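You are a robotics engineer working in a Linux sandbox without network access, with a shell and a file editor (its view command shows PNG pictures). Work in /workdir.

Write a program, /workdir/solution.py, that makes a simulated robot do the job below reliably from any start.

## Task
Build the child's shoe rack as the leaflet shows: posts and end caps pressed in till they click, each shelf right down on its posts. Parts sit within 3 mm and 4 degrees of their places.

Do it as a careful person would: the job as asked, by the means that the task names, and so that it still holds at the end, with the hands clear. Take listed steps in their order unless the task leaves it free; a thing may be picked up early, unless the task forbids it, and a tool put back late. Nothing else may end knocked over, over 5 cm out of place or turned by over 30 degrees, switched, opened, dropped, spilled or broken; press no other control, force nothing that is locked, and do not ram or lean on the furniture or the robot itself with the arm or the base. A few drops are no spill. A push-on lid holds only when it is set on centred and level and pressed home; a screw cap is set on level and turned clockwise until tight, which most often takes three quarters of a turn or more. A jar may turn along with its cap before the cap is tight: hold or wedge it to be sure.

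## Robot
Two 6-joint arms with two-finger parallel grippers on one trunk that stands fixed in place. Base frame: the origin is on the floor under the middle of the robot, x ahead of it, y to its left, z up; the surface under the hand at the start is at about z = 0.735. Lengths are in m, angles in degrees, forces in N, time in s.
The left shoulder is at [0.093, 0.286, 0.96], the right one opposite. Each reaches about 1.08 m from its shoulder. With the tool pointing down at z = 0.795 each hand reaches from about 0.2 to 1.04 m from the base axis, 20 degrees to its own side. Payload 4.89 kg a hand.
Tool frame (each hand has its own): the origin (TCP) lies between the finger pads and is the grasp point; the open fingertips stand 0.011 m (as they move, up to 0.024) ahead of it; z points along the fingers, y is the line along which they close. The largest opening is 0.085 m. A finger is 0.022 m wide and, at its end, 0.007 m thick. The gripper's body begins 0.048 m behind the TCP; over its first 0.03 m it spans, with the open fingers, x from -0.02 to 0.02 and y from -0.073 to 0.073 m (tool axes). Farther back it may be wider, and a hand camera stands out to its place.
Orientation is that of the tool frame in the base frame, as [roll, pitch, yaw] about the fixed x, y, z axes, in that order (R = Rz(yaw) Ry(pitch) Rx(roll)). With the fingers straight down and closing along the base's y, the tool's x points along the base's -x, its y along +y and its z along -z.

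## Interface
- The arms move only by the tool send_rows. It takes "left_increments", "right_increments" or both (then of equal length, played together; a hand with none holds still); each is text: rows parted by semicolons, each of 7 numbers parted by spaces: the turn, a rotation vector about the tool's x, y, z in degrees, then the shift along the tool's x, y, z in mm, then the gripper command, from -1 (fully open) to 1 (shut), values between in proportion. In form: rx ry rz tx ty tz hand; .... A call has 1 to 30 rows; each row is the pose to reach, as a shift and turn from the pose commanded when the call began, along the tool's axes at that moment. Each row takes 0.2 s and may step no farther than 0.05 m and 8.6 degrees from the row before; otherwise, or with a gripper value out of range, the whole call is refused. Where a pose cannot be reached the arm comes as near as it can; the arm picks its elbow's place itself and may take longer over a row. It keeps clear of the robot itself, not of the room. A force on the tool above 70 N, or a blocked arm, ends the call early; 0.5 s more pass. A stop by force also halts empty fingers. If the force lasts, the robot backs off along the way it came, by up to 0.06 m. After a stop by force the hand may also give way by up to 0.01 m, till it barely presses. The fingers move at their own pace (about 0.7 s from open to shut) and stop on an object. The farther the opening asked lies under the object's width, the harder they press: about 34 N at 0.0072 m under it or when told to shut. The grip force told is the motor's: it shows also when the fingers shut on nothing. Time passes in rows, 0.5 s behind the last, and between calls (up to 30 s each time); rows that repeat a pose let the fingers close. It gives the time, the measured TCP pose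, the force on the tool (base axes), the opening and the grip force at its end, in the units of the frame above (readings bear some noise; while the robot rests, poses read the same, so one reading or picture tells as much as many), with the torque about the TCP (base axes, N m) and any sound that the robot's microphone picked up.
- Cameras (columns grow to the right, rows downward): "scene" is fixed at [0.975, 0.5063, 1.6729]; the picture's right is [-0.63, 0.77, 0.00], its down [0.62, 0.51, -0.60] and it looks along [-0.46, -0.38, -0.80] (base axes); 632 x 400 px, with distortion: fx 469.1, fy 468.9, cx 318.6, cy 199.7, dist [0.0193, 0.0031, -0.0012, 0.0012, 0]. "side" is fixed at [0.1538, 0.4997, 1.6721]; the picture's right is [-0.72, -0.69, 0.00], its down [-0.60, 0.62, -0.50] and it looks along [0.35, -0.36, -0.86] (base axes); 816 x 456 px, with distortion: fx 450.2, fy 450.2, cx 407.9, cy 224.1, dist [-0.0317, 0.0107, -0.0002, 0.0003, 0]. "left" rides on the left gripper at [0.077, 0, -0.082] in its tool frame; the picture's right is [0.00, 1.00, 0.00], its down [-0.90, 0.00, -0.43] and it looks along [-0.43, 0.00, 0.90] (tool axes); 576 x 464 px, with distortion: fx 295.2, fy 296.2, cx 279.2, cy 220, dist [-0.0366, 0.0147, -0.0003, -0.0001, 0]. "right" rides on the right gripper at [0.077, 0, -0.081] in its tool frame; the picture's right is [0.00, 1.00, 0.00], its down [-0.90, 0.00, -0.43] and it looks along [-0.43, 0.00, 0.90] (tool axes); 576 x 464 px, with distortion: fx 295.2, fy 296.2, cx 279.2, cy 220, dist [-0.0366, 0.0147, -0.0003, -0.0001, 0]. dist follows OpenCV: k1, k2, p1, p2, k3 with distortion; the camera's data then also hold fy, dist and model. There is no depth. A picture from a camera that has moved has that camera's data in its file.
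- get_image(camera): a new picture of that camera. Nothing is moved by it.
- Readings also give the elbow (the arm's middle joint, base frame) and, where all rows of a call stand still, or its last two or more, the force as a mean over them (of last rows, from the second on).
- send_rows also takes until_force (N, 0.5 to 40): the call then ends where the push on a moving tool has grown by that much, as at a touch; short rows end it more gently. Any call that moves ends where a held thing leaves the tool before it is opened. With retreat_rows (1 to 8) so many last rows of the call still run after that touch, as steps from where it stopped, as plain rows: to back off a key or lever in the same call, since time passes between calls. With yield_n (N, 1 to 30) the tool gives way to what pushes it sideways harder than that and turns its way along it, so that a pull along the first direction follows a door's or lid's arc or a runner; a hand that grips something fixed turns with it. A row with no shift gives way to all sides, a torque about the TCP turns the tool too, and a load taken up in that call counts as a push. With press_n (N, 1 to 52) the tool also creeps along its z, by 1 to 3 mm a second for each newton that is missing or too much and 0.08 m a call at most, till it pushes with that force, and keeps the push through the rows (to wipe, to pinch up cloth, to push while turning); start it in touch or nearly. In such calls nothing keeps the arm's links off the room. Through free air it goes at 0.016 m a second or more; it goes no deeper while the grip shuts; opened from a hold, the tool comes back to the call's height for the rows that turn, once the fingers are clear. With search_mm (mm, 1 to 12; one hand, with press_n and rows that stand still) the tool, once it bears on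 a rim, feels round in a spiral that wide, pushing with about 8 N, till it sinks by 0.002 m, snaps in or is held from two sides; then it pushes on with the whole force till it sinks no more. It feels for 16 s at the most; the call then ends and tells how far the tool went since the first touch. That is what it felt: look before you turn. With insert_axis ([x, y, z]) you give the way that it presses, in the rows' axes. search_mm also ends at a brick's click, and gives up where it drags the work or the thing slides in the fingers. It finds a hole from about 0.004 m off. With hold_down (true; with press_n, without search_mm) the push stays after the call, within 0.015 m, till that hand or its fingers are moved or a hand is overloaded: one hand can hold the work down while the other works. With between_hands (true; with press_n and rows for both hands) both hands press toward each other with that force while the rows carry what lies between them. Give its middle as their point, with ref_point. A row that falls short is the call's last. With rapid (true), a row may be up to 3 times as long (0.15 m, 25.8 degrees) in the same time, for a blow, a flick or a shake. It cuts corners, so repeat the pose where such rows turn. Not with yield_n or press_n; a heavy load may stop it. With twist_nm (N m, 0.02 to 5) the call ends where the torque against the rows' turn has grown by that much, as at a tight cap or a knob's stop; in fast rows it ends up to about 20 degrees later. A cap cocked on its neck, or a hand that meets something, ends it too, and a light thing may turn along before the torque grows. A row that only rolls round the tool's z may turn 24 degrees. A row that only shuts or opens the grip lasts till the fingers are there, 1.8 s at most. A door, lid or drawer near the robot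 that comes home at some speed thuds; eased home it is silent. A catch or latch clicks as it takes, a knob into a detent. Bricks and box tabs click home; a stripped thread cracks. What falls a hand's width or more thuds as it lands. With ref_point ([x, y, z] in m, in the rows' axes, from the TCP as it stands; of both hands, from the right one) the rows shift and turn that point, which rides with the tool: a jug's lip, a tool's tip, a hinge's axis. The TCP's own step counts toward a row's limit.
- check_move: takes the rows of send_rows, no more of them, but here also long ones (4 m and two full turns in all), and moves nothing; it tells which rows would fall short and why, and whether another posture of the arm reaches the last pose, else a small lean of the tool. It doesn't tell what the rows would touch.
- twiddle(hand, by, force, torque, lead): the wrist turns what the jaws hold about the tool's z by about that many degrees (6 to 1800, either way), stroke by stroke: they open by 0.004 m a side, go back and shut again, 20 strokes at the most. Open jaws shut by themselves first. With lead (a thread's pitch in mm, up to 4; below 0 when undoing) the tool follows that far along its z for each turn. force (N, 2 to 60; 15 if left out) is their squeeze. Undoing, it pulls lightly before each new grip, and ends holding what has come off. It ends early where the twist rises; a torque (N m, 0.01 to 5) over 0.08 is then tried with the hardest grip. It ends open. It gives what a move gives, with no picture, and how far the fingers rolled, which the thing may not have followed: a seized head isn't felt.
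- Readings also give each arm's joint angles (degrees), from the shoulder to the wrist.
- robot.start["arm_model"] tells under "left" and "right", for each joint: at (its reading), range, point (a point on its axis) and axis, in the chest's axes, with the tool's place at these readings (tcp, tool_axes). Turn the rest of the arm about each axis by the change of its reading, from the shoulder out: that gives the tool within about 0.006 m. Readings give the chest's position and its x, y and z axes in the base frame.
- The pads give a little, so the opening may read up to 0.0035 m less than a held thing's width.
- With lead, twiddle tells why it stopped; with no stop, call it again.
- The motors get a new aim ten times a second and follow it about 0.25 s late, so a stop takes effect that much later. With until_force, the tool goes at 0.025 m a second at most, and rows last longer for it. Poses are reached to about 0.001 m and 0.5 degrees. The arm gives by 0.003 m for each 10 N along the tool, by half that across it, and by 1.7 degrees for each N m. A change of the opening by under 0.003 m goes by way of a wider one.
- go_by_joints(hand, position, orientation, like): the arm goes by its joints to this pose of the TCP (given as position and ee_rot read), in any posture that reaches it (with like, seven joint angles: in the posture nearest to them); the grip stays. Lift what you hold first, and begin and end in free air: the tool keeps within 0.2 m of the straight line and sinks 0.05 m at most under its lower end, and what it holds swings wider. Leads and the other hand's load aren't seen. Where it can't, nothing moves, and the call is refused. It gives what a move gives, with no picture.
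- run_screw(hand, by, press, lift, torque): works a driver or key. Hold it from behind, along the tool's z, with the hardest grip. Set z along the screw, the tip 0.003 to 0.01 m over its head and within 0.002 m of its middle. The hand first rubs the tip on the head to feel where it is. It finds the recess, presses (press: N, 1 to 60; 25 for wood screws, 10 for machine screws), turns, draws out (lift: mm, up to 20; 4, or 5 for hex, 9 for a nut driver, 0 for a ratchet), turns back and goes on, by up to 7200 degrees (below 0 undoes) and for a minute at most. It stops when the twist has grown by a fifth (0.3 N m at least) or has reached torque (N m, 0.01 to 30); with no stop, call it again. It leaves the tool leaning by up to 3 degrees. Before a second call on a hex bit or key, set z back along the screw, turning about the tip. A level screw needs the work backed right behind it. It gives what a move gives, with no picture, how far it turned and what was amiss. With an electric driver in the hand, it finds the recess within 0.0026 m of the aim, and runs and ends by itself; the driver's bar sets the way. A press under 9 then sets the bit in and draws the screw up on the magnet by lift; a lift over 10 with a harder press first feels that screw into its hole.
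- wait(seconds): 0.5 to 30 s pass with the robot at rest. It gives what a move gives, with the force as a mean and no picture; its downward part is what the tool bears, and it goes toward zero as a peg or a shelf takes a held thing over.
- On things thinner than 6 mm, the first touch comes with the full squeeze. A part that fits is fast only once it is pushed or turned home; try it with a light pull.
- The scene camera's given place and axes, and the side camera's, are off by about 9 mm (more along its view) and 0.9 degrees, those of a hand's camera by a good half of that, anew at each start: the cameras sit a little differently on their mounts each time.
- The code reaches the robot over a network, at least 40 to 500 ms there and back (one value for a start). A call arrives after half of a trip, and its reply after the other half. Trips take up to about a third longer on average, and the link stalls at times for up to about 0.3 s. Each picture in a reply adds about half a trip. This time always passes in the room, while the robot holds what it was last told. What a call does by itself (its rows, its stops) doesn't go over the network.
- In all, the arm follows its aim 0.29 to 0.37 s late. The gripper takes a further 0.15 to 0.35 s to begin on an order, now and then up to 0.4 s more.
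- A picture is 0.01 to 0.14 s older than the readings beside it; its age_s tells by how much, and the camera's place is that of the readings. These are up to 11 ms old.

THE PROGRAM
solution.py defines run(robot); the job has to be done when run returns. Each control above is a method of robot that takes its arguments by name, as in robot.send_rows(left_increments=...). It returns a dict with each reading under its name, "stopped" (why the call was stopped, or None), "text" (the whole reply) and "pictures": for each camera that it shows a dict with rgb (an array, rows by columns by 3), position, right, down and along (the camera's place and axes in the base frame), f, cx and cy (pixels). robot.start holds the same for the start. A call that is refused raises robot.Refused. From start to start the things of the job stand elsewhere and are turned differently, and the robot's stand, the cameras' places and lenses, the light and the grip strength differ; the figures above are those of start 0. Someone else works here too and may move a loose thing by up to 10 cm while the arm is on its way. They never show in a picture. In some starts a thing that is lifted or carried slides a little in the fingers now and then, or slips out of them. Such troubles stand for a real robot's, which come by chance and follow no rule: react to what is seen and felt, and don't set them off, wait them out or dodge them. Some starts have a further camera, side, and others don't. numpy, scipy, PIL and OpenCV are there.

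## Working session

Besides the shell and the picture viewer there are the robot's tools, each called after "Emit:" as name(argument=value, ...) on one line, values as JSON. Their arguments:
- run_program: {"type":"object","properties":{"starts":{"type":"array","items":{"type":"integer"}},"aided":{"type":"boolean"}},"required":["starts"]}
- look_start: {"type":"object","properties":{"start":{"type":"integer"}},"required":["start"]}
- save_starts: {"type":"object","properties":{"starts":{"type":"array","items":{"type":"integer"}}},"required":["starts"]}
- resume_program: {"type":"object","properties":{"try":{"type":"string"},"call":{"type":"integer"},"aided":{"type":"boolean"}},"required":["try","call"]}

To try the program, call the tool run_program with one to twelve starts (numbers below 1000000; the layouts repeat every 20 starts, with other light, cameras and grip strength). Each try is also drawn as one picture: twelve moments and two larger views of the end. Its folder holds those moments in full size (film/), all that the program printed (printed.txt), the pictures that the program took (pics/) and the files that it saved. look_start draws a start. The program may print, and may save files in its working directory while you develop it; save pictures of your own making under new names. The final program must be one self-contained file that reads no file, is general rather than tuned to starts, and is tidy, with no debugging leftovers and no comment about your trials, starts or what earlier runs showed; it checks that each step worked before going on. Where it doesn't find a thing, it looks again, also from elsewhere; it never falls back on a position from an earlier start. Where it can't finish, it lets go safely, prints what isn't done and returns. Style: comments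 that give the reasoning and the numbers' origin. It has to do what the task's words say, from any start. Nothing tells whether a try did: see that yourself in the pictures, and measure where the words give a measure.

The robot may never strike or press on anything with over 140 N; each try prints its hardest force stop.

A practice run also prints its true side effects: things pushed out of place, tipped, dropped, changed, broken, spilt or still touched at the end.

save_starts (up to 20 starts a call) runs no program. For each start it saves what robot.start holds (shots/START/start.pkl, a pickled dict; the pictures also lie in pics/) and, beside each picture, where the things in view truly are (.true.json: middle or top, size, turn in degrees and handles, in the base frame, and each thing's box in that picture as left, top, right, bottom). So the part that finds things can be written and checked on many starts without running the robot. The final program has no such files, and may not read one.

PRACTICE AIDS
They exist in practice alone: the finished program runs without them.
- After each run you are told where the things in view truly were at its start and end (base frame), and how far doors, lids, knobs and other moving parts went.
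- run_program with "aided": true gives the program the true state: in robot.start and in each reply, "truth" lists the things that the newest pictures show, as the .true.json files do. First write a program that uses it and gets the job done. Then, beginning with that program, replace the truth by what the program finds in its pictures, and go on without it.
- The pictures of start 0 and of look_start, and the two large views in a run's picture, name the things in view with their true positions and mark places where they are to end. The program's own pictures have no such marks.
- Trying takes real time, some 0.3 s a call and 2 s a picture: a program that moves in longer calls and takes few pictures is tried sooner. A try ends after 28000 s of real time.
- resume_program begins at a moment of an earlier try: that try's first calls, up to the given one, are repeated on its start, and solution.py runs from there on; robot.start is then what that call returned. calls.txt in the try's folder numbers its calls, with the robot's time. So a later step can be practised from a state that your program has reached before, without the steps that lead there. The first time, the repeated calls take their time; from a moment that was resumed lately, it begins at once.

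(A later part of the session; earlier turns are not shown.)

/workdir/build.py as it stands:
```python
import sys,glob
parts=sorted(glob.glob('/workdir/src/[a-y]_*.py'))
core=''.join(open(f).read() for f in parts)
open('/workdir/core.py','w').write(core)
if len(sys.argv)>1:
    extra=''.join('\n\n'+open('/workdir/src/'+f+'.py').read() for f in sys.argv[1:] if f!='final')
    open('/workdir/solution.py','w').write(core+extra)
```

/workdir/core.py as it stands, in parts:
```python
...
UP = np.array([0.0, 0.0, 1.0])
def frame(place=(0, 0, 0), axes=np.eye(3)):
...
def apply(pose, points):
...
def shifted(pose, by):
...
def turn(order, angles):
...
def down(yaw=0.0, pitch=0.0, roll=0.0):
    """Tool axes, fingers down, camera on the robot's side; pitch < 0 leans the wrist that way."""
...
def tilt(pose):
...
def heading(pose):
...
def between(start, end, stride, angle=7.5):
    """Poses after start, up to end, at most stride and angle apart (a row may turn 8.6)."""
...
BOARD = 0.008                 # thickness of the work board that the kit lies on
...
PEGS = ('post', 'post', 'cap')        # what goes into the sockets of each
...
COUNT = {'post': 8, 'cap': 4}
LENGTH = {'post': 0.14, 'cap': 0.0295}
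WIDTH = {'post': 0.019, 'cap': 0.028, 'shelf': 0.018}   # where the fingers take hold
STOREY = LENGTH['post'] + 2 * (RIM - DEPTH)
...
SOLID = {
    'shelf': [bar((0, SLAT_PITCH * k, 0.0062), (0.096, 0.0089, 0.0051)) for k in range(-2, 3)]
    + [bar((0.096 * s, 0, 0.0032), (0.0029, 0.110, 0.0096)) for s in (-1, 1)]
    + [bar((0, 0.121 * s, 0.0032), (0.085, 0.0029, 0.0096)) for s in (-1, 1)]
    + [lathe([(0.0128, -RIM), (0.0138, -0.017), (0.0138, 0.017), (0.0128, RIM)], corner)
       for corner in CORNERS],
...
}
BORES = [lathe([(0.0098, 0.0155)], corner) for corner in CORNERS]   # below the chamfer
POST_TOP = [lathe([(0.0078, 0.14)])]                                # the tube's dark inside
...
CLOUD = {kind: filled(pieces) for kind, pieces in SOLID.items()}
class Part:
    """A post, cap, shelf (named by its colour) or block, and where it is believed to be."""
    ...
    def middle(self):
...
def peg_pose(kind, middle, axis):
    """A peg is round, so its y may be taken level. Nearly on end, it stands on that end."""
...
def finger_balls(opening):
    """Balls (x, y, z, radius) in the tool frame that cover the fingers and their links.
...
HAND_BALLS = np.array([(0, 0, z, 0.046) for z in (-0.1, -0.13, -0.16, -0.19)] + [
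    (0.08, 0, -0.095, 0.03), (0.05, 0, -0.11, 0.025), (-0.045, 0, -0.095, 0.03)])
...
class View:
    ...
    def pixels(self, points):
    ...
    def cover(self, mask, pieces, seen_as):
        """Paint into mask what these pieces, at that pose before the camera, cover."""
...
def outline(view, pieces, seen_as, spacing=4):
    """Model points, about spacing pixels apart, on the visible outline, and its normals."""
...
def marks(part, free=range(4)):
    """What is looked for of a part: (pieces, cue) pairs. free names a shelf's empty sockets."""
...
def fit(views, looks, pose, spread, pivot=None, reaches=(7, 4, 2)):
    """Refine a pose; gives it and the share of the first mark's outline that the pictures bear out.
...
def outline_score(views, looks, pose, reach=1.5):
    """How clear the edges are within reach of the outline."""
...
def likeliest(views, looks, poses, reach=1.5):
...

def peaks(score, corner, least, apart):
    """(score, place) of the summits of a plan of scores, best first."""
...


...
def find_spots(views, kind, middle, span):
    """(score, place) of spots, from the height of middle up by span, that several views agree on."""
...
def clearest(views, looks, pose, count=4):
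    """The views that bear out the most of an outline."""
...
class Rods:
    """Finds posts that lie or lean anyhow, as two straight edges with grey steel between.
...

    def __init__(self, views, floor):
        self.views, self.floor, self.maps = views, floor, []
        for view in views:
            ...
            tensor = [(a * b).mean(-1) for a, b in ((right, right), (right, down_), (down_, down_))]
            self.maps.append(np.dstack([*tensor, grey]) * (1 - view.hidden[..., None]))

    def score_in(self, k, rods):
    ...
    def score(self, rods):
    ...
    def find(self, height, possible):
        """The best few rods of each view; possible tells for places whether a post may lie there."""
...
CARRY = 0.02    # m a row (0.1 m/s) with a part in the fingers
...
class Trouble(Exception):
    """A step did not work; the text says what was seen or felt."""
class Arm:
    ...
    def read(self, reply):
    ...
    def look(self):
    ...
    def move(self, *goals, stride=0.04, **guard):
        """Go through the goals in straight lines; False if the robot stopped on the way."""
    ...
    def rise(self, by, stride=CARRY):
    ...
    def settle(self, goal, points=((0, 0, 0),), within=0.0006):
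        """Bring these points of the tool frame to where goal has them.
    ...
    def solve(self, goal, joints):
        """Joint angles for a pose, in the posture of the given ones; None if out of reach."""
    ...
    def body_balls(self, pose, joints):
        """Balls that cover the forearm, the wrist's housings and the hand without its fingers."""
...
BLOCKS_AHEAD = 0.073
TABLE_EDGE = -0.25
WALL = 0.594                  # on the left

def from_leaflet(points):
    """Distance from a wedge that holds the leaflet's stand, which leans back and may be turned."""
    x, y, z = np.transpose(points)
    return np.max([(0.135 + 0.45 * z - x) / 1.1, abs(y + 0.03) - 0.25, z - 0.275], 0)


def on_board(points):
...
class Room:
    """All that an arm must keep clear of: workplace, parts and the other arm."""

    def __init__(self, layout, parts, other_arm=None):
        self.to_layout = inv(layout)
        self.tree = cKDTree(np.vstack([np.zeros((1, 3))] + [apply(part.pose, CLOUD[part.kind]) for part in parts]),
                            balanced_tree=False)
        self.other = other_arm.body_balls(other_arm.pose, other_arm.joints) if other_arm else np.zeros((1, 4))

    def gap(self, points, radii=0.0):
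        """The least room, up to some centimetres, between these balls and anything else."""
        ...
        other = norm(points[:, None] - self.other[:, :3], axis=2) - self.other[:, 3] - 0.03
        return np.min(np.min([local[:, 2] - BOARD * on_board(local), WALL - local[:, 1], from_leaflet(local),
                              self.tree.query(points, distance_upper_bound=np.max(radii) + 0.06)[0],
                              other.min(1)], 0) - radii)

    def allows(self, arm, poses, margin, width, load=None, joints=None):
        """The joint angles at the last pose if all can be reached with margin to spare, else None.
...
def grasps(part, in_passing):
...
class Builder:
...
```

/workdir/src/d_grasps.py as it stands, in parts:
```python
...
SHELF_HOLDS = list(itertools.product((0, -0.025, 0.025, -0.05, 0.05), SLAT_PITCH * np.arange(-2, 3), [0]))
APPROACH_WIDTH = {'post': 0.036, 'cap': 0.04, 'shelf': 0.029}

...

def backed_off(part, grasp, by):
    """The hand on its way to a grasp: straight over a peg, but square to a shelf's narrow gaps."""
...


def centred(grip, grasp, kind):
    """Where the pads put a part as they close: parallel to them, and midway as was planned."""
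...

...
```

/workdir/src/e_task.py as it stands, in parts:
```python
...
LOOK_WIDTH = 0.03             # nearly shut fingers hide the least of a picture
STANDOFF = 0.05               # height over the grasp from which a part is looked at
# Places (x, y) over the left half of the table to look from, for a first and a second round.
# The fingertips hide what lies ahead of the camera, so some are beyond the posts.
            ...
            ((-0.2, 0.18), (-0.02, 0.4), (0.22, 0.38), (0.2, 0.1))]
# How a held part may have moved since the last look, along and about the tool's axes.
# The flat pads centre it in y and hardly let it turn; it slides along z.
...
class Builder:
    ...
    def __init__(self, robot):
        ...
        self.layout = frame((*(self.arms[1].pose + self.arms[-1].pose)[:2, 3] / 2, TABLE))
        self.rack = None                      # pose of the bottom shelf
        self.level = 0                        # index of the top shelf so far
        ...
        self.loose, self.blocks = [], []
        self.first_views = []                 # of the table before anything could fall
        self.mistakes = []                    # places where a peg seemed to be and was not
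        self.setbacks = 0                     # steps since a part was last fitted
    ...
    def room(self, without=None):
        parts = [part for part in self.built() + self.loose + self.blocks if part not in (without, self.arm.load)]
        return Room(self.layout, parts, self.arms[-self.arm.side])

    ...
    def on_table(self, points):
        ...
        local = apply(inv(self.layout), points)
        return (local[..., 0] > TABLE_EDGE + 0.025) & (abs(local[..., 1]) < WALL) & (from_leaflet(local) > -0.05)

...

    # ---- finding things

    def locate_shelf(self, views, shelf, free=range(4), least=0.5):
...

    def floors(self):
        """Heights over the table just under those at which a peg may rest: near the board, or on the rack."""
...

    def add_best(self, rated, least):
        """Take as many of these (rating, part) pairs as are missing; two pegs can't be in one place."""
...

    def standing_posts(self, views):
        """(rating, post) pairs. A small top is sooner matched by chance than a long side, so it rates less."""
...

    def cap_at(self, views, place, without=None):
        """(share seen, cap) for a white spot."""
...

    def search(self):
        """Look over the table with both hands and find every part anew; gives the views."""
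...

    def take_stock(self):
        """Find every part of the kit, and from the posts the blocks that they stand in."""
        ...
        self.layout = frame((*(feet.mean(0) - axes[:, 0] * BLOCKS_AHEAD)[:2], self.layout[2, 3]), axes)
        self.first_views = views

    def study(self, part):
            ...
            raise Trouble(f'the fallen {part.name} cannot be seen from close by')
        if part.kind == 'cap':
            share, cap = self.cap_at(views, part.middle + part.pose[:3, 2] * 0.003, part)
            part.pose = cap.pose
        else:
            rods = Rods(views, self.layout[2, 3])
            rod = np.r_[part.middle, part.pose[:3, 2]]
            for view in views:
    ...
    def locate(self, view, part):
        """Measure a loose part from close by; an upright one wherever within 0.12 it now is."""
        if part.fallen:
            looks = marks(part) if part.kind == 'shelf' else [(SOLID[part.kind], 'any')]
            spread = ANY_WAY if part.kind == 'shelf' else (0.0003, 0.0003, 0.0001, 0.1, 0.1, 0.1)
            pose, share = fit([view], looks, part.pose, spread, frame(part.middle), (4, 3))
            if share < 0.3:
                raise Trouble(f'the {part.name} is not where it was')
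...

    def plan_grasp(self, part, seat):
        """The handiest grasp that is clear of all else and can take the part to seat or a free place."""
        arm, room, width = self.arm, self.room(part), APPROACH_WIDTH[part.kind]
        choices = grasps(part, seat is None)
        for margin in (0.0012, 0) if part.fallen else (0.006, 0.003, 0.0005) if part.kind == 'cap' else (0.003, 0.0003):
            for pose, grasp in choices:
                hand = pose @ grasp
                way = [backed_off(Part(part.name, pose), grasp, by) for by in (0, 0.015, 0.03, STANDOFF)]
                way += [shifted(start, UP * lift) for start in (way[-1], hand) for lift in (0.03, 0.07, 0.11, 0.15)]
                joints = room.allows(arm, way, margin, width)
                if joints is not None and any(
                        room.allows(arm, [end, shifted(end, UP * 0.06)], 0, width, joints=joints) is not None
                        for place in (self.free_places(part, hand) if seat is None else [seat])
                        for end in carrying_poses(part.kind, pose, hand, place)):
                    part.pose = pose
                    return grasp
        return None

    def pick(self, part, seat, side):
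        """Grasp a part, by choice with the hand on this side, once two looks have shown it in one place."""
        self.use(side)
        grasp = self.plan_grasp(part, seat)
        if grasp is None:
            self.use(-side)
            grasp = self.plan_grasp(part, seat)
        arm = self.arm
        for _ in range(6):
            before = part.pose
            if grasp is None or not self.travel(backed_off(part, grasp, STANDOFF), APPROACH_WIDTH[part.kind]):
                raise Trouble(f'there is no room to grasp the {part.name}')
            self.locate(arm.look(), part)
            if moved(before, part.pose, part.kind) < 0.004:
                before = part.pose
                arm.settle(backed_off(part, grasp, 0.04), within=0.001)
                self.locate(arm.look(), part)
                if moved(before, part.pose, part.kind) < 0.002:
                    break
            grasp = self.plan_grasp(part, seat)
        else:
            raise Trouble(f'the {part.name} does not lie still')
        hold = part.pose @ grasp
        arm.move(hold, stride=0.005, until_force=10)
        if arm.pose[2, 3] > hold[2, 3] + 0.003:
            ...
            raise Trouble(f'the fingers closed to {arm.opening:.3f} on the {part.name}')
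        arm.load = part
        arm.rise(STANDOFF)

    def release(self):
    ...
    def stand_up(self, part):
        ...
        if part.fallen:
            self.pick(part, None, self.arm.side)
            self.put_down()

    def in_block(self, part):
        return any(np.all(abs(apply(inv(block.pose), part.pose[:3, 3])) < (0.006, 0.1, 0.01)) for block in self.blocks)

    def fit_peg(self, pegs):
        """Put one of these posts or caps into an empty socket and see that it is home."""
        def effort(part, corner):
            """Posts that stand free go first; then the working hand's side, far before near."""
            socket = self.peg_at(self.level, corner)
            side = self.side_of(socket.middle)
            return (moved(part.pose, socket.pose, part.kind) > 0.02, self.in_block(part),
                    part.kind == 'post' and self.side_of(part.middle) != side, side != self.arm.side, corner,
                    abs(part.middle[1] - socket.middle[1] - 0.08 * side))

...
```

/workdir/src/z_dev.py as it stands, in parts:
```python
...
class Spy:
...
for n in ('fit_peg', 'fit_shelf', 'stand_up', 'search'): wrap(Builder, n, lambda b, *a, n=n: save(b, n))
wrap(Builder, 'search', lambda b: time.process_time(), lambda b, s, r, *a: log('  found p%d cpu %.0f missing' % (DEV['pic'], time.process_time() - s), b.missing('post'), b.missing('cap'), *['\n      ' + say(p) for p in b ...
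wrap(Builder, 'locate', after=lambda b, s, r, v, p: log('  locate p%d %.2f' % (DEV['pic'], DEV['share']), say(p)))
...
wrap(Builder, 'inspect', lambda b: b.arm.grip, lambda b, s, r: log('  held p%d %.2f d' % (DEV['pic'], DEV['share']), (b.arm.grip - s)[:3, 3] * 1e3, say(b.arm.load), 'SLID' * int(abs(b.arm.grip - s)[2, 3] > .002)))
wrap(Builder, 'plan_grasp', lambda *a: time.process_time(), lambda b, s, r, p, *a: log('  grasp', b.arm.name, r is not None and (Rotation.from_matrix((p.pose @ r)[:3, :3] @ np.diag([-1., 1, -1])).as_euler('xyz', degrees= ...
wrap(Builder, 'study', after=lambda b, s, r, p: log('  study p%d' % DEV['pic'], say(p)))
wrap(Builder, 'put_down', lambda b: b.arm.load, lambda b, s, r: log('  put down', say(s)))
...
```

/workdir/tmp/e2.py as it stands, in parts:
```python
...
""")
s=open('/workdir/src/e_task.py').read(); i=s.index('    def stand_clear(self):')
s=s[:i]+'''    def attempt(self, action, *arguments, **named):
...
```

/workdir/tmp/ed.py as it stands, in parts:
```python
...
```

View /workdir/tmp/a.png

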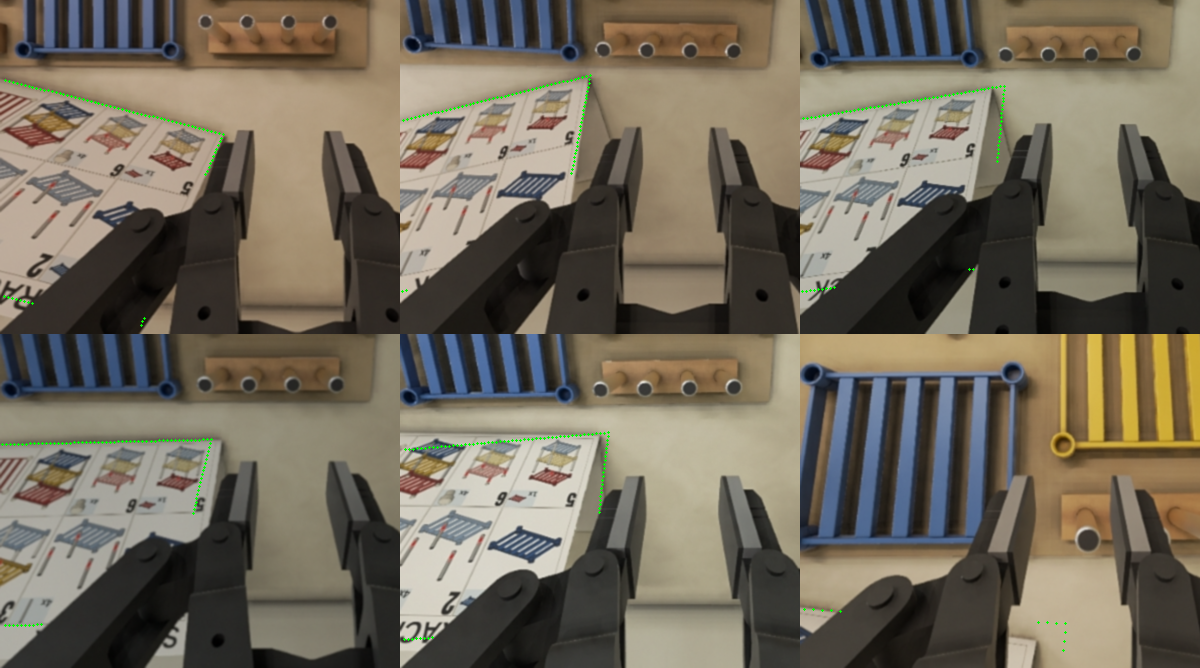

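```bash
cd /workdir && cat > tmp/t21.py <<'E'
from fake import *
import re
def card(x0=-.096,lean=27,L=.297,w=.21):
    a=np.radians(lean); return [np.array([(x0+s*L*np.sin(a),y,.002+s*L*np.cos(a)) for s in (0,1) for y in (-w,w)])]
ims=[]
for run in ('018_start9','020_start4','020_start14','020_start12','020_start3','020_start2','019_start1','019_start13','020_start10','018_start0'):
    b=restore(sorted(glob.glob('runs/%s/s0[0-9]*.pkl'%run))[1]); k1=int(re.search(r'found p(\d+)',open('runs/%s/log.txt'%run).read())[1])
    ks=[k for k in range(1,k1+1) if pickle.load(open('runs/%s/v%03d.pkl'%(run,k),'rb'))['error'].any()][:8]
    V=[vload('runs/%s/v%03d.pkl'%(run,i)) for i in ks]
    t=time.time(); looks=[(card(),'white')]; C0=b.layout@frame((.283,-.03,0))
    S=sorted(((outline_score(V,looks,C0@frame((x,0,0),turn('z',yaw)),4),x,yaw) for x in np.arange(-.03,.031,.01) for yaw in range(-18,19,2)),reverse=True)
    R=[]
    for _,x,yaw in S[:5]:
        P=C0@frame((x,0,0),turn('z',yaw)); P=likeliest(V,looks,[P@frame((0,y,0)) for y in np.arange(-.05,.051,.005)],3)
        R.append(fit(V,looks,P,(.005,.005,.0001,.001,.001,1),reaches=(5,3,2)))
    P2,sh=max(R,key=lambda r:r[1]); dt=time.time()-t
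    best=max((round(outline_score(V,[(card(-.096,lean,L,w),'white')],P2,1.5),3),lean,L,w) for lean in range(22,33) for L in (.29,.297,.304) for w in (.205,.21))
    print(run,(inv(b.layout)@P2)[:2,3]*1e3,round(heading(inv(b.layout)@P2),1),np.array([r[1] for r in R]),best,round(dt,1))
    v=V[1]; im=draw(v)
    for u,w in v.pixels(apply(v.eye@P2,outline(v,card(),v.eye@P2)[0])).astype(int): cv2.circle(im,(int(u),int(w)),1,(0,255,0),-1)
    ims.append(im[170:,:300])
grid(ims,5)
E
tmp/r tmp/t21.py
```

```text
018_start9 [283.01 -24.64] -13.5 [0.75 0.74 0.66 0.67 0.21] (np.float32(0.197), 28, 0.29, 0.21) 1.4
020_start4 [283.63 -37.28] 13.9 [0.87 0.87 0.88 0.38 0.88] (np.float32(0.207), 29, 0.297, 0.21) 1.5
020_start14 [284.46 -52.26] 9.0 [0.84 0.84 0.26 0.25 0.29] (np.float32(0.2), 29, 0.304, 0.21) 1.5
020_start12 [291.66 -12.87] 1.4 [0.82 0.82 0.82 0.21 0.19] (np.float32(0.202), 29, 0.304, 0.21) 1.5
020_start3 [264.38 -54.85] -2.0 [0.74 0.74 0.19 0.22 0.19] (np.float32(0.18), 30, 0.297, 0.21) 1.6
020_start2 [281.06 -72.2 ] -7.6 [0.84 0.84 0.84 0.84 0.83] (np.float32(0.215), 28, 0.29, 0.21) 1.6
019_start1 [286.19   3.31] 5.4 [0.54 0.54 0.5  0.17 0.13] (np.float32(0.178), 31, 0.29, 0.21) 1.4
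019_start13 [269.22 -25.67] -6.3 [0.63 0.61 0.61 0.6  0.53] (np.float32(0.181), 28, 0.304, 0.21) 1.5
020_start10 [270.35  17.27] -0.0 [0.47 0.46 0.14 0.14 0.16] (np.float32(0.143), 32, 0.297, 0.21) 1.5
018_start0 [271.42 -44.47] 4.3 [0.93 0.27 0.93 0.93 0.33] (np.float32(0.201), 27, 0.29, 0.21) 1.4
```

View /workdir/tmp/a.png

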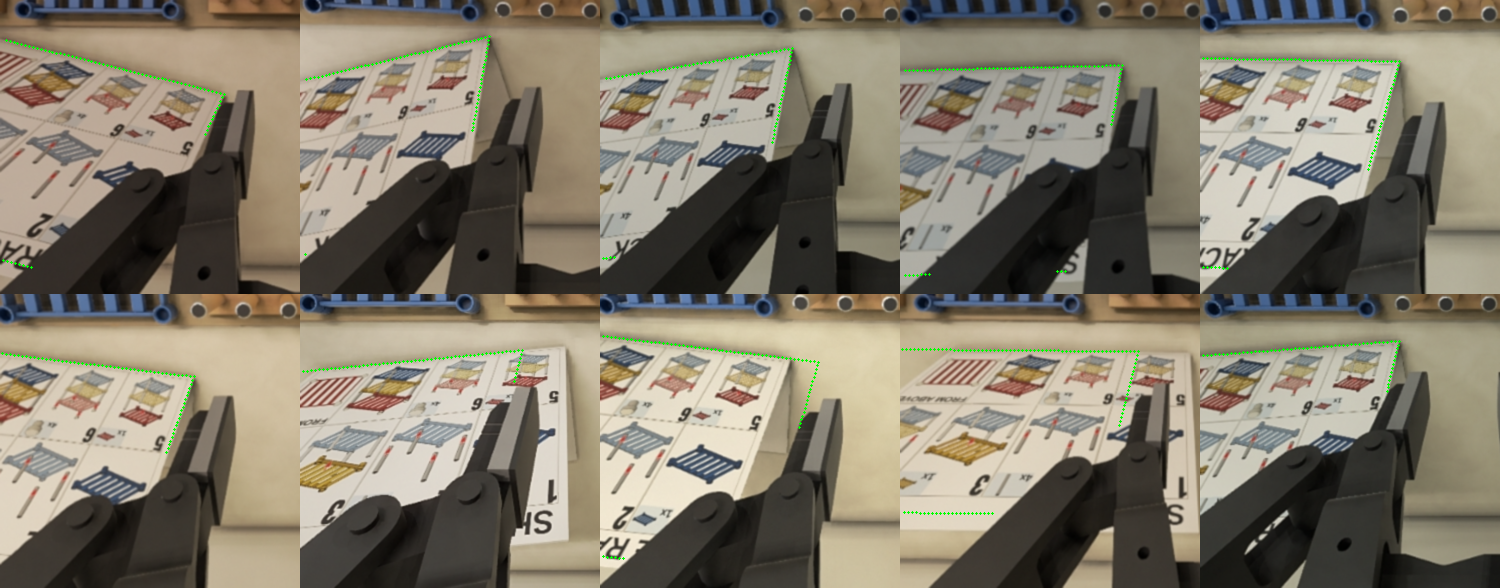

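```bash
cd /workdir && sed -i 's/lean=27,L/lean=28.5,L/; s/C0=b.layout@frame((.283,-.03,0))/C0=b.layout@frame((.28,0,0))/; s/np.arange(-.03,.031,.01)/np.arange(-.05,.051,.01)/; s/np.arange(-.05,.051,.005)\],3)/np.arange(-.16,.161,.005)],3)/' tmp/t21.py && sed -i "s/'018_start0'):/'018_start0','019_start10','019_start12','019_start4','019_start14'):/" tmp/t21.py && tmp/r tmp/t21.py; ls runs | tr '\n' ' '
```

```text
018_start9 [282.93 -24.89] -13.5 [0.56 0.81 0.57 0.23 0.21] (np.float32(0.193), 30, 0.304, 0.21) 2.9
020_start4 [283.54 -37.24] 14.0 [0.9  0.9  0.9  0.19 0.9 ] (np.float32(0.208), 29, 0.29, 0.21) 2.8
020_start14 [284.25 -52.33] 9.0 [0.92 0.92 0.17 0.93 0.92] (np.float32(0.203), 28, 0.304, 0.21) 3.0
020_start12 [291.65 -13.52] 1.4 [0.9  0.9  0.55 0.16 0.25] (np.float32(0.202), 29, 0.304, 0.21) 2.9
020_start3 [264.37 -54.78] -2.0 [0.84 0.84 0.17 0.14 0.17] (np.float32(0.18), 30, 0.297, 0.21) 3.1
020_start2 [280.92 -71.8 ] -7.5 [0.87 0.87 0.87 0.87 0.14] (np.float32(0.213), 28, 0.304, 0.21) 3.0
019_start1 [279.44  75.36] 5.4 [0.72 0.72 0.54 0.27 0.19] (np.float32(0.219), 30, 0.29, 0.21) 2.8
019_start13 [269.16 -25.92] -6.4 [0.63 0.16 0.63 0.14 0.62] (np.float32(0.183), 30, 0.304, 0.21) 3.1
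020_start10 [270.42 107.07] -0.1 [0.8  0.8  0.24 0.47 0.16] (np.float32(0.188), 30, 0.297, 0.21) 2.8
018_start0 [271.32 -44.21] 4.3 [0.94 0.95 0.94 0.95 0.14] (np.float32(0.2), 28, 0.297, 0.21) 2.9
019_start10 [270.44 107.12] -0.1 [0.77 0.46 0.21 0.22 0.23] (np.float32(0.182), 29, 0.29, 0.21) 2.8
019_start12 [291.45 -13.08] 1.3 [0.87 0.88 0.23 0.22 0.21] (np.float32(0.204), 29, 0.304, 0.21) 2.8
019_start4 [283.59 -37.45] 14.0 [0.88 0.88 0.89 0.88 0.15] (np.float32(0.208), 29, 0.304, 0.21) 2.8
019_start14 [284.02 -52.23] 9.0 [0.92 0.92 0.92 0.16 0.92] (np.float32(0.205), 28, 0.304, 0.21) 3.0
002_start0 003_start0 004_start0 005_start0 006_start1 006_start2 006_start3 006_start4 006_start5 006_start6 007_start4 008_start6 009_start2 010_start4 011_start2 012_start10 012_start11 012_start12 012_start13 012_start14 012_start15 012_start16 012_start17 012_start3 012_start7 012_start8 012_start9 013_start0 014_start0 015_start0 015_start1 016_start2 016_start3 016_start5 016_start6 016_start8 016_start9 017_start0 017_start9 018_start0 018_start9 019_start1 019_start10 019_start12 019_start13 019_start14 019_start4 020_start10 020_start12 020_start14 020_start2 020_start3 020_start4 
```

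```bash
cd /workdir && cat > tmp/e4.py <<'E'
from ed import sub
sub('a',"""BORES = [""","""# The leaflet is an A3 card that leans back by 28.5 degrees; its origin is the middle of its foot.
CARD = [np.array([(x, y, z) for x, z in ((0, 0.002), (0.142, 0.263)) for y in (-0.21, 0.21)])]
BORES = [""")
sub('b',"""def peaks(score""",'''def search_leaflet(views, near):
    """The pose of the white card on the table near this one: its foot's line first, then its ends."""
    looks, found = [(CARD, 'white')], []
    poses = [near @ frame((ahead / 100, 0, 0), turn('z', yaw)) for ahead in range(-5, 6) for yaw in range(-18, 19, 2)]
    for pose in sorted(poses, key=lambda pose: -outline_score(views, looks, pose, 4))[:5]:
        pose = likeliest(views, looks + [(CARD, 'any')], [pose @ frame((0, aside / 200, 0)) for aside in range(-32, 33)], 3)
        found.append(fit(views, looks, pose, (0.005, 0.005, 0.0001, 0.001, 0.001, 1), reaches=(5, 3, 2)))
    return max(found, key=lambda one: one[1])[0]


def peaks(score''')
sub('c','''def from_leaflet(points):
    """Distance from a wedge that holds the leaflet's stand, which leans back and may be turned."""
    x, y, z = np.transpose(points)
    return np.max([(0.135 + 0.45 * z - x) / 1.1, abs(y + 0.03) - 0.25, z - 0.275], 0)
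''','''def from_leaflet(leaflet, points):
    """Distance from a wedge that holds the card and the stand behind it."""
    x, y, z = apply(inv(leaflet), points).T
    return np.max([0.477 * z - 0.879 * x - 0.001, abs(y) - 0.225, z - 0.27], 0)
''')
sub('c',"""TABLE_EDGE =""","""LEAFLET_AHEAD = 0.184         # give or take some centimetres; it is measured
TABLE_EDGE =""")
sub('c',"""    def __init__(self, layout, parts, other_arm=None):
        self.to_layout = inv(layout)
""","""    def __init__(self, layout, leaflet, parts, other_arm):
        self.to_layout, self.leaflet = inv(layout), leaflet
""")
sub('c',"other_arm.body_balls(other_arm.pose, other_arm.joints) if other_arm else np.zeros((1, 4))","other_arm.body_balls(other_arm.pose, other_arm.joints)")
sub('c',"""WALL - local[:, 1], from_leaflet(local),
                              self.tree.query(points, distance_upper_bound=np.max(radii) + 0.06)[0],
                              other.min(1)], 0) - radii)""","""WALL - local[:, 1],
                              self.tree.query(points, distance_upper_bound=np.max(radii) + 0.06)[0],
                              from_leaflet(self.leaflet, points), other.min(1)], 0) - radii)""")
sub('e',"Room(self.layout, parts,","Room(self.layout, self.leaflet, parts,")
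sub('e',"""        self.rack = None   ""","""        self.leaflet = frame()                # on the floor, out of the way, until it is measured from above
        self.rack = None   """)
sub('e',"(from_leaflet(local) > -0.05)","(from_leaflet(self.leaflet, points) > 0.003)")
sub('e',"""        self.first_views = views
""","""        self.leaflet = search_leaflet(views, self.layout @ frame((LEAFLET_AHEAD, 0, 0)))
        self.first_views = views
""")
# looking round
sub('e',"""    # ---- finding things
""",'''    def look_round(self, point, distances, without=None):
        """Up to four views of a point from different sides, with nothing in the line of sight."""
        views, room = [], self.room(without)
        for axes in SIDES:
            for distance in distances:
                sight = point - np.arange(0.05, distance, 0.01)[:, None] * (axes @ self.arm.mount[:3, 2])
                view = len(views) < 4 and room.gap(sight) > 0.01 and self.look_at(point, distance, axes)
                if view:
                    views.append(view)
                    break
        if len(views) < 2:
            raise Trouble('there are not two places to look from')
        return views

    # ---- finding things
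''')
sub('e',"""# How a held part may""","""# Turns of the hand for close looks; the later ones look into the gap behind the rack.
SIDES = [down(*angles) for angles in ((0, 20, 22), (0, -5, 0), (0, 20, -22), (0, 40, 0), (0, 0, 30), (0, 0, -30),
                                      (90, 0, 0), (-90, 0, 0), (90, -20, 0), (-90, -20, 0), (90, 20, 0), (0, -20, 0))]
# How a held part may""")
s=open('/workdir/src/e_task.py').read()
i=s.index('    def floors(self):'); j=s.index('    def add_best(self')
s=s[:i]+'''    def spots(self, views, kind, floor):
        """Places at which the views agree on a post's dark top or a white cap, the clearest first.

        floor: the height over the table on or a little above which the peg rests.
        """
        lowest = floor + {'post': 0.132, 'cap': 0.012}[kind]
        places = []
        for _, place in sorted(find_spots(views, kind, apply(self.layout, UP * lowest), 0.056), key=lambda spot: -spot[0]):
            if self.on_table(place) and all(norm((place - other) * (1, 1, 0.3)) > 0.016 for other in places):
                places.append(place)
        return places[:30]

'''+s[j:]
i=s.index('    def standing_posts(self'); j=s.index('    def cap_at(self')
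s=s[:i]+'''    def standing_posts(self, views, floor):
        """(rating, post) pairs. A small top is sooner matched by chance than a long side, so it rates less."""
        looks, rated = [(POST_TOP, 'dark')], []
        for top in self.spots(views, 'post', floor):
            pose = frame(top - UP * LENGTH['post'])
            pose, share = fit(clearest(views, looks, pose), looks, pose, (0.003, 0.003, 0.003, 0.01, 0.01, 0.01), reaches=(3, 2))
            rated.append((share - 0.15, Part('post', frame(pose[:3, 3]))))
        return rated

    def rods(self, views):
        """A finder of fallen posts that is blind to those known to stand: seen aslant, they look fallen too."""
        standing = [part for part in self.built() + self.loose if part.kind == 'post' and not part.fallen]
        return Rods(views, self.layout[2, 3], [apply(post.pose, SOLID['post'][0]) for post in standing])

    def fallen_posts(self, views, floor):
        """(rating, post) pairs. What looked like one before any could fall, such as the board's edge, is none."""
        now, before = self.rods(views), self.rods(self.first_views)
        return [(now.score(rod[None])[0] - max(before.score(rod[None])[0] - 0.1, 0),
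                 Part('post', peg_pose('post', rod[:3], rod[3:] * np.copysign(1, rod[5]))))
                for rod in now.find(self.layout[2, 3] + floor + 0.025, self.on_table)]

'''+s[j:]
i=s.index('    def search(self):'); j=s.index('    def take_stock(self')
s=s[:i]+'''    def find_pegs(self, views, floor):
        """Add the missing posts and caps that rest at about that height over the table."""
        if self.missing('post'):
            standing = self.standing_posts(views, floor)
            self.add_best(standing, 0.7)
            if self.missing('post'):
                self.add_best(standing + (self.fallen_posts(views, floor) if self.first_views else []), 0.4)
        if self.missing('cap'):
            self.add_best([self.cap_at(views, place) for place in self.spots(views, 'cap', floor)], 0.58)

    def search(self):
        """Look over the table with both hands, and if need be over the rack, and find every part anew.

        Gives the views of the table.
        """
        views = []
        for lookouts in LOOKOUTS:
            for side in (self.arm.side, -self.arm.side):
                self.use(side)
                if not self.arm.camera_error.any():
                    self.calibrate()
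                views += [self.look_down_at(apply(self.layout, (x, y * side, 0)), 0.52) for x, y in lookouts]
            self.loose = self.spare('shelf')
            self.locate_rack(sorted(views, key=lambda view: norm(view.place - self.rack[:3, 3]))[:3])
            for shelf in self.loose:
                self.find_loose_shelf(views, shelf)
            self.find_pegs(views, 0)
            kind = PEGS[self.level]
            if self.level and self.missing(kind):
                above = self.shelf_at(self.level).middle + UP * LENGTH[kind]
                self.find_pegs(self.look_round(above, (0.28, 0.24)), STOREY * self.level + BOARD)
            if not any(map(self.missing, COUNT)):
                break
        return views

'''+s[j:]
i=s.index("        views = []\n        for distance, (pitch, roll)"); j=s.index("        if part.kind == 'cap':\n            share, cap")
s=s[:i]+"        views = self.look_round(part.middle, (0.22, 0.32, 0.42), part)\n"+s[j:]
s=s.replace("rods = Rods(views, self.layout[2, 3])\n","rods = self.rods(views)\n")
open('/workdir/src/e_task.py','w').write(s)
sub('b',"""    def __init__(self, views, floor):
""","""    def __init__(self, views, floor, ignored):
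""")
sub('b',"""            self.maps.append(np.dstack([*tensor, grey]) * (1 - view.hidden[..., None]))
""","""            blind = cv2.dilate(view.cover(view.hidden.copy(), ignored, view.eye), np.ones((3, 3)))
            self.maps.append(np.dstack([*tensor, grey]) * (1 - blind[..., None]))
""")
sub('e','''        """Measure a loose part from close by; an upright one wherever within 0.12 it now is."""
        if part.fallen:
            looks = marks(part) if part.kind == 'shelf' else [(SOLID[part.kind], 'any')]
            spread = ANY_WAY if part.kind == 'shelf' else (0.0003, 0.0003, 0.0001, 0.1, 0.1, 0.1)
            pose, share = fit([view], looks, part.pose, spread, frame(part.middle), (4, 3))
''','''        """Measure a shelf or an upright peg from close by, wherever within 0.12 it now is."""
        if part.fallen:
            pose, share = fit([view], marks(part), part.pose, ANY_WAY, reaches=(4, 3))
''')
sub('e',"""                raise Trouble(f'there is no room to grasp the {part.name}')
            self.locate(arm.look(), part)
""","""                raise Trouble(f'there is no room to grasp the {part.name}')
            if part.fallen and part.kind != 'shelf':   # just studied, better than one more view could
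                arm.settle(backed_off(part, grasp, 0.03), within=0.001)
                break
            self.locate(arm.look(), part)
""")
sub('e',"""            self.pick(part, None, self.arm.side)
            self.put_down()

""",'''            self.pick(part, None, self.arm.side)
            self.draw_out()
            self.put_down()

    def draw_out(self):
        """Draw the load lengthwise out from under a shelf, till nothing is above it."""
        arm, room = self.arm, self.room()
        load, lengthwise = apply(arm.grip, CLOUD[arm.load.kind]), (arm.pose @ arm.grip)[:3, 2] * (1, 1, 0)
        for by in (0, 0.04, 0.08, 0.12):
            out = shifted(arm.pose, lengthwise * by)
            if (room.allows(arm, between(arm.pose, out, 0.02), 0, arm.opening) is not None
                    and all(room.gap(apply(out, load) + UP * lift) > 0.004 for lift in np.arange(0, 0.3, 0.015))):
                return by and arm.move(out, stride=CARRY / 2)

''')
sub('z',"wrap(Builder, 'study',","wrap(Builder, 'take_stock', after=lambda b, s, r: log('  leaflet', (inv(b.layout) @ b.leaflet)[:2, 3] * 1e3, round(heading(b.leaflet), 1)))\nwrap(Builder, 'study',")
sub('z',"for p in b.loose if p.fallen or (b.blocks and not b.in_block(p))]","for p in b.loose if p.fallen or (b.blocks and p.kind == 'post' and not b.in_block(p)) or p.middle[2] > .85]")
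E
tmp/r tmp/e4.py; python3 build.py z_dev z_slip; cat > tmp/t22.py <<'E'
from fake import *
import re
def prep(run,s):
    b=restore('runs/%s/%s.pkl'%(run,s)); b.setbacks=0
    k1=int(re.search(r'found p(\d+)',open('runs/%s/log.txt'%run).read())[1])
    ks=[k for k in range(1,k1+1) if pickle.load(open('runs/%s/v%03d.pkl'%(run,k),'rb'))['error'].any()]
    b.first_views=[vload('runs/%s/v%03d.pkl'%(run,i)) for i in ks]
    b.leaflet=search_leaflet(b.first_views,b.layout@frame((LEAFLET_AHEAD,0,0))); print('leaflet',(inv(b.layout)@b.leaflet)[:2,3],heading(b.leaflet))
    return b
if sys.argv[0].endswith('t22.py'):
    prep('019_start13','s%s'%sorted(glob.glob('runs/019_start13/s[0-9]*'))[2][-7:-4])
    for run,s,mid,yaw,til in (('020_start4','s159',(.7432,-.169,.750),134.3,84),('020_start14','s302',(.738,.056,.7445),92,90)):
        b=prep(run,s); b.loose=[p for p in b.loose if not p.fallen]
        p=Part('post',peg_pose('post',np.array(mid),turn('yz',[til,yaw])[:,2])); b.loose.append(p)
        print('ends from leaflet',from_leaflet(b.leaflet,apply(p.pose,[UP*0,UP*.14])))
        for side in (1,-1):
            b.use(side); t=time.time(); g=b.plan_grasp(p,None)
            print(side,g is not None and (g[:3,3]*1e3,180-tilt(g),180-tilt(p.pose@g)),time.time()-t)
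        for side in (1,-1):
            b.use(side); b.arm.look=lambda: b.arm.pose; 
            b.look_at=(lambda point,d,axes,f=Builder.look_at: (lambda r: None if r is None else (d,np.round(axes@b.arm.mount[:3,2],2)))(f(b,point,d,axes)))
            try: print(b.look_round(p.middle,(.22,.32,.42),p))
            except Trouble as e: print(e)
E
tmp/r tmp/t22.py
```

```text
leaflet [ 0.17 -0.02] -6.439906745332258
leaflet [ 0.19 -0.06] 13.933200830125271
ends from leaflet [0.05 0.11]
1 (array([-18.43,   0.  ,  87.91]), np.float64(54.999999999999986), np.float64(29.0)) 0.5066044330596924
-1 (array([-18.43,   0.  , 132.91]), np.float64(54.999999999999986), np.float64(41.0)) 0.32699131965637207
[(0.22, array([ 0.51,  0.  , -0.86])), (0.22, array([ 0.43, -0.45, -0.78])), (0.22, array([ 0.  , -0.43, -0.9 ])), (0.22, array([ 0.  , -0.71, -0.7 ]))]
[(0.22, array([ 0.12,  0.34, -0.93])), (0.22, array([ 0.51,  0.  , -0.86])), (0.22, array([ 0.12, -0.34, -0.93])), (0.22, array([ 0.43, -0.45, -0.78]))]
leaflet [ 0.19 -0.07] 9.938288732852762
ends from leaflet [0.05 0.04]
1 False 5.016541957855225
-1 False 5.222915887832642
[(0.22, array([ 0.12, -0.34, -0.93])), (0.32, array([-0.  ,  0.43, -0.9 ])), (0.32, array([-0. ,  0.1, -1. ]))]
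[(0.22, array([ 0.12,  0.34, -0.93])), (0.32, array([-0.  ,  0.43, -0.9 ])), (0.32, array([ 0.  , -0.43, -0.9 ]))]
```

```bash
cd /workdir && cat > tmp/t23.py <<'E'
sys.argv=['x']; exec(open('tmp/t22.py').read())
import collections
b=prep('020_start14','s302'); b.loose=[p for p in b.loose if not p.fallen]
p=Part('post',peg_pose('post',np.array((.738,.056,.7445)),turn('yz',[90,92])[:,2])); b.loose.append(p)
print(apply(inv(b.layout),p.middle), b.fitted)
for side in (1,-1):
  b.use(side); R=b.room(p); arm=b.arm; C=collections.Counter(); best=[]
  for pose,g in grasps(p,True):
    hand=pose@g; F=finger_balls(.036); gf=R.gap(apply(hand,F[:,:3]),F[:,3]); gh=R.gap(apply(hand,HAND_BALLS[:,:3]),HAND_BALLS[:,3])
    way=[shifted(hand,UP*h) for h in (0,.015,.03,.05,.08,.12,.16,.2)]
    gw=min(R.gap(apply(w,np.vstack([F,HAND_BALLS])[:,:3]),np.vstack([F,HAND_BALLS])[:,3]) for w in way)
    if gf<0: C['fingers']+=1
    elif gh<0: C['hand']+=1
    elif gw<0: C['way']+=1
    else:
        q=arm.solve(hand,arm.joints)
        if q is None: C['ik']+=1; continue
        B=arm.body_balls(hand,q); gb=np.array([R.gap(x[None,:3],x[3]) for x in B]); C['body' if gb.min()<0 else 'ok']+=1
        best.append((gb.min(),gb.argmin(),hand[:3,2],hand[:3,0],g[:3,3],q))
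  print(C); [print(x) for x in sorted(best,key=lambda x:-x[0])[:3]]
E
tmp/r tmp/t23.py
```

```text
leaflet [ 0.19 -0.07] 9.938288732852762
[0.13 0.01 0.01] {(0, 1), (0, 2), (0, 3), (0, 0)}
Counter({'fingers': 1234, 'way': 14, 'hand': 12})
Counter({'fingers': 1234, 'way': 14, 'hand': 12})
```

```bash
cd /workdir && cat > tmp/e5.py <<'E'
from ed import sub
s=open('/workdir/src/e_task.py').read()
i=s.index('    def plan_grasp(self'); j=s.index("        hold = part.pose @ grasp\n")
s=s[:i]+'''    def plan_grasp(self, part, seat):
        """The handiest grasp that is clear of all else and can take the part to seat or a free place.

        Gives the hand's pose in the part's frame, its way back from there and the opening, or None.
        """
        arm, room, wide = self.arm, self.room(part), APPROACH_WIDTH[part.kind]
        choices, cloud = grasps(part, seat is None), CLOUD[part.kind][::7]
        tries = [(0.005, wide), (0.003, wide), (0.0005, wide)] if not part.fallen else [(0.0012, wide)]
        for margin, width in tries + [(0.0002, min(wide, WIDTH[part.kind] + 0.007))]:
            for pose, grasp in choices:
                hand = pose @ grasp
                if room.allows(arm, [hand], margin, width) is None:
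                    continue
                for way in ways_back(Part(part.name, pose), hand):
                    entry = shifted(hand, way)
                    path = between(hand, entry, 0.015) + between(entry, shifted(entry, UP * 0.2), 0.03)
                    joints = room.allows(arm, path[:-2], margin, width)
                    if joints is None or (part.kind != 'shelf' and part.fallen and any(
                            room.gap(apply(step @ inv(grasp), cloud)) < 0.002 for step in path)):
                        continue
                    if any(room.allows(arm, [end, shifted(end, UP * 0.06)], 0, wide, joints=joints) is not None
                           for place in (self.free_places(part, hand) if seat is None else [seat])
                           for end in carrying_poses(part.kind, pose, hand, place)):
                        part.pose = pose
                        return grasp, way, width
                    break
        return None

    def pick(self, part, seat, side):
        """Grasp a part, by choice with the hand on this side, once two looks have shown it in one place."""
        self.use(side)
        plan = self.plan_grasp(part, seat)
        if plan is None:
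            self.use(-side)
            plan = self.plan_grasp(part, seat)
        arm = self.arm
        for _ in range(6):
            if plan is None:
                raise Trouble(f'there is no room to grasp the {part.name}')
            before, (grasp, way, width) = part.pose, plan
            if not self.travel(shifted(part.pose @ grasp, way), width):
                raise Trouble(f'there is no clear way to the {part.name}')
            studied = part.fallen and part.kind != 'shelf'   # one more view would tell nothing new
            if not studied:
                self.locate(arm.look(), part)
            if moved(before, part.pose, part.kind) < 0.004:
                before = part.pose
                arm.settle(shifted(part.pose @ grasp, way * 0.04 / norm(way)), within=0.001)
                if not studied:
                    self.locate(arm.look(), part)
                if moved(before, part.pose, part.kind) < 0.002:
                    break
            plan = self.plan_grasp(part, seat)
        else:
            raise Trouble(f'the {part.name} does not lie still')
'''+s[j:]
i=s.index('    def draw_out(self'); j=s.index('    def in_block(')
s=s[:i]+s[j:]
s=s.replace("            self.draw_out()\n","")
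s=s.replace("""        arm.load = part
        arm.rise(STANDOFF)
""","""        arm.load = part
        arm.move(shifted(arm.pose, way if studied else UP * STANDOFF), stride=CARRY)
""")
s=s.replace("STANDOFF = 0.05               # height over the grasp from which a part is looked at\n","")
open('/workdir/src/e_task.py','w').write(s)
s=open('/workdir/src/d_grasps.py').read()
i=s.index('def backed_off('); j=s.index('def centred(')
s=s[:i]+'''def ways_back(part, hand):
    """Shifts from a grasp to where the hand can come down from above.

    A shelf's narrow gaps are entered square; a fallen peg may lie under an edge of the rack.
    """
    if part.kind == 'shelf' or not part.fallen:
        return [part.pose[:3, 2] * STANDOFF]
    return [UP * STANDOFF] + [-hand[:3, 2] * by for by in (0.06, 0.12, 0.18)]


'''+s[j:]
s=s.replace("APPROACH_WIDTH =","STANDOFF = 0.05               # height over the grasp from which a part is looked at\nAPPROACH_WIDTH =")
open('/workdir/src/d_grasps.py','w').write(s)
sub('z',"r is not None and (Rotation.from_matrix((p.pose @ r)[:3, :3] @ np.diag([-1., 1, -1])).as_euler('xyz', degrees=True), round(180 - tilt(r)), r[:3, 3] * 1e3)","r is not None and '%s slant %d at %s way %s w %d' % (Rotation.from_matrix((p.pose @ r[0])[:3, :3] @ np.diag([-1., 1, -1])).as_euler('xyz', degrees=True), round(180 - tilt(r[0])), r[0][:3, 3] * 1e3, r[1] * 1e3, r[2] * 1e3)")
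E
tmp/r tmp/e5.py; python3 build.py; cat > tmp/t24.py <<'E'
sys.argv=['x']; exec(open('tmp/t22.py').read())
# map of graspability for lying posts
b=prep('020_start14','s302'); b.loose=[p for p in b.loose if not p.fallen]
rng=np.random.default_rng(0)
def test(x,y,yaw):
    z=.0095+BOARD*on_board(np.array([x,y]))
    p=Part('post',peg_pose('post',apply(b.layout,(x,y,z)),turn('yz',[90,yaw])[:,2]))
    if b.room().gap(apply(p.pose,CLOUD['post'])+UP*.003)<.002: return print(x,y,yaw,'impossible')
    b.loose.append(p); t=time.time()
    for side in (b.side_of(p.middle),-b.side_of(p.middle)):
        b.use(side); g=b.plan_grasp(p,None)
        if g: break
    print(x,y,yaw,g is not None and (g[0][:3,3]*1e3,round(180-tilt(g[0])),round(180-tilt(p.pose@g[0])),g[1]*1e3,g[2]),round(time.time()-t,1)); b.loose.remove(p)
for a in ((.133,.008,91),(.145,0,91),(.16,0,95),(.17,-.05,99),(.15,.2,60),(.135,-.3,90),(.0,-.15,0),(-.0,.145,0),(.1125,.3,90),(-.125,0,90)): test(*a)
E
tmp/r tmp/t24.py
```

```text
leaflet [ 0.19 -0.07] 9.938288732852762
0.133 0.008 91 (array([-21.73,   5.82, 100.  ]), 90, 15, array([15.53,  0.27, 57.96]), 0.036) 1.9
0.145 0 91 False 14.8
0.16 0 95 (array([-18.43,   0.  , 112.91]), 55, 35, array([ 0.,  0., 50.]), 0.026) 2.9
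0.17 -0.05 99 False 12.3
0.15 0.2 60 impossible
0.135 -0.3 90 (array([-21.73,  -5.82, 120.  ]), 90, 15, array([ 0.,  0., 50.]), 0.036) 1.3
0.0 -0.15 0 False 9.2
-0.0 0.145 0 False 11.7
0.1125 0.3 90 False 10.5
-0.125 0 90 False 12.2
```

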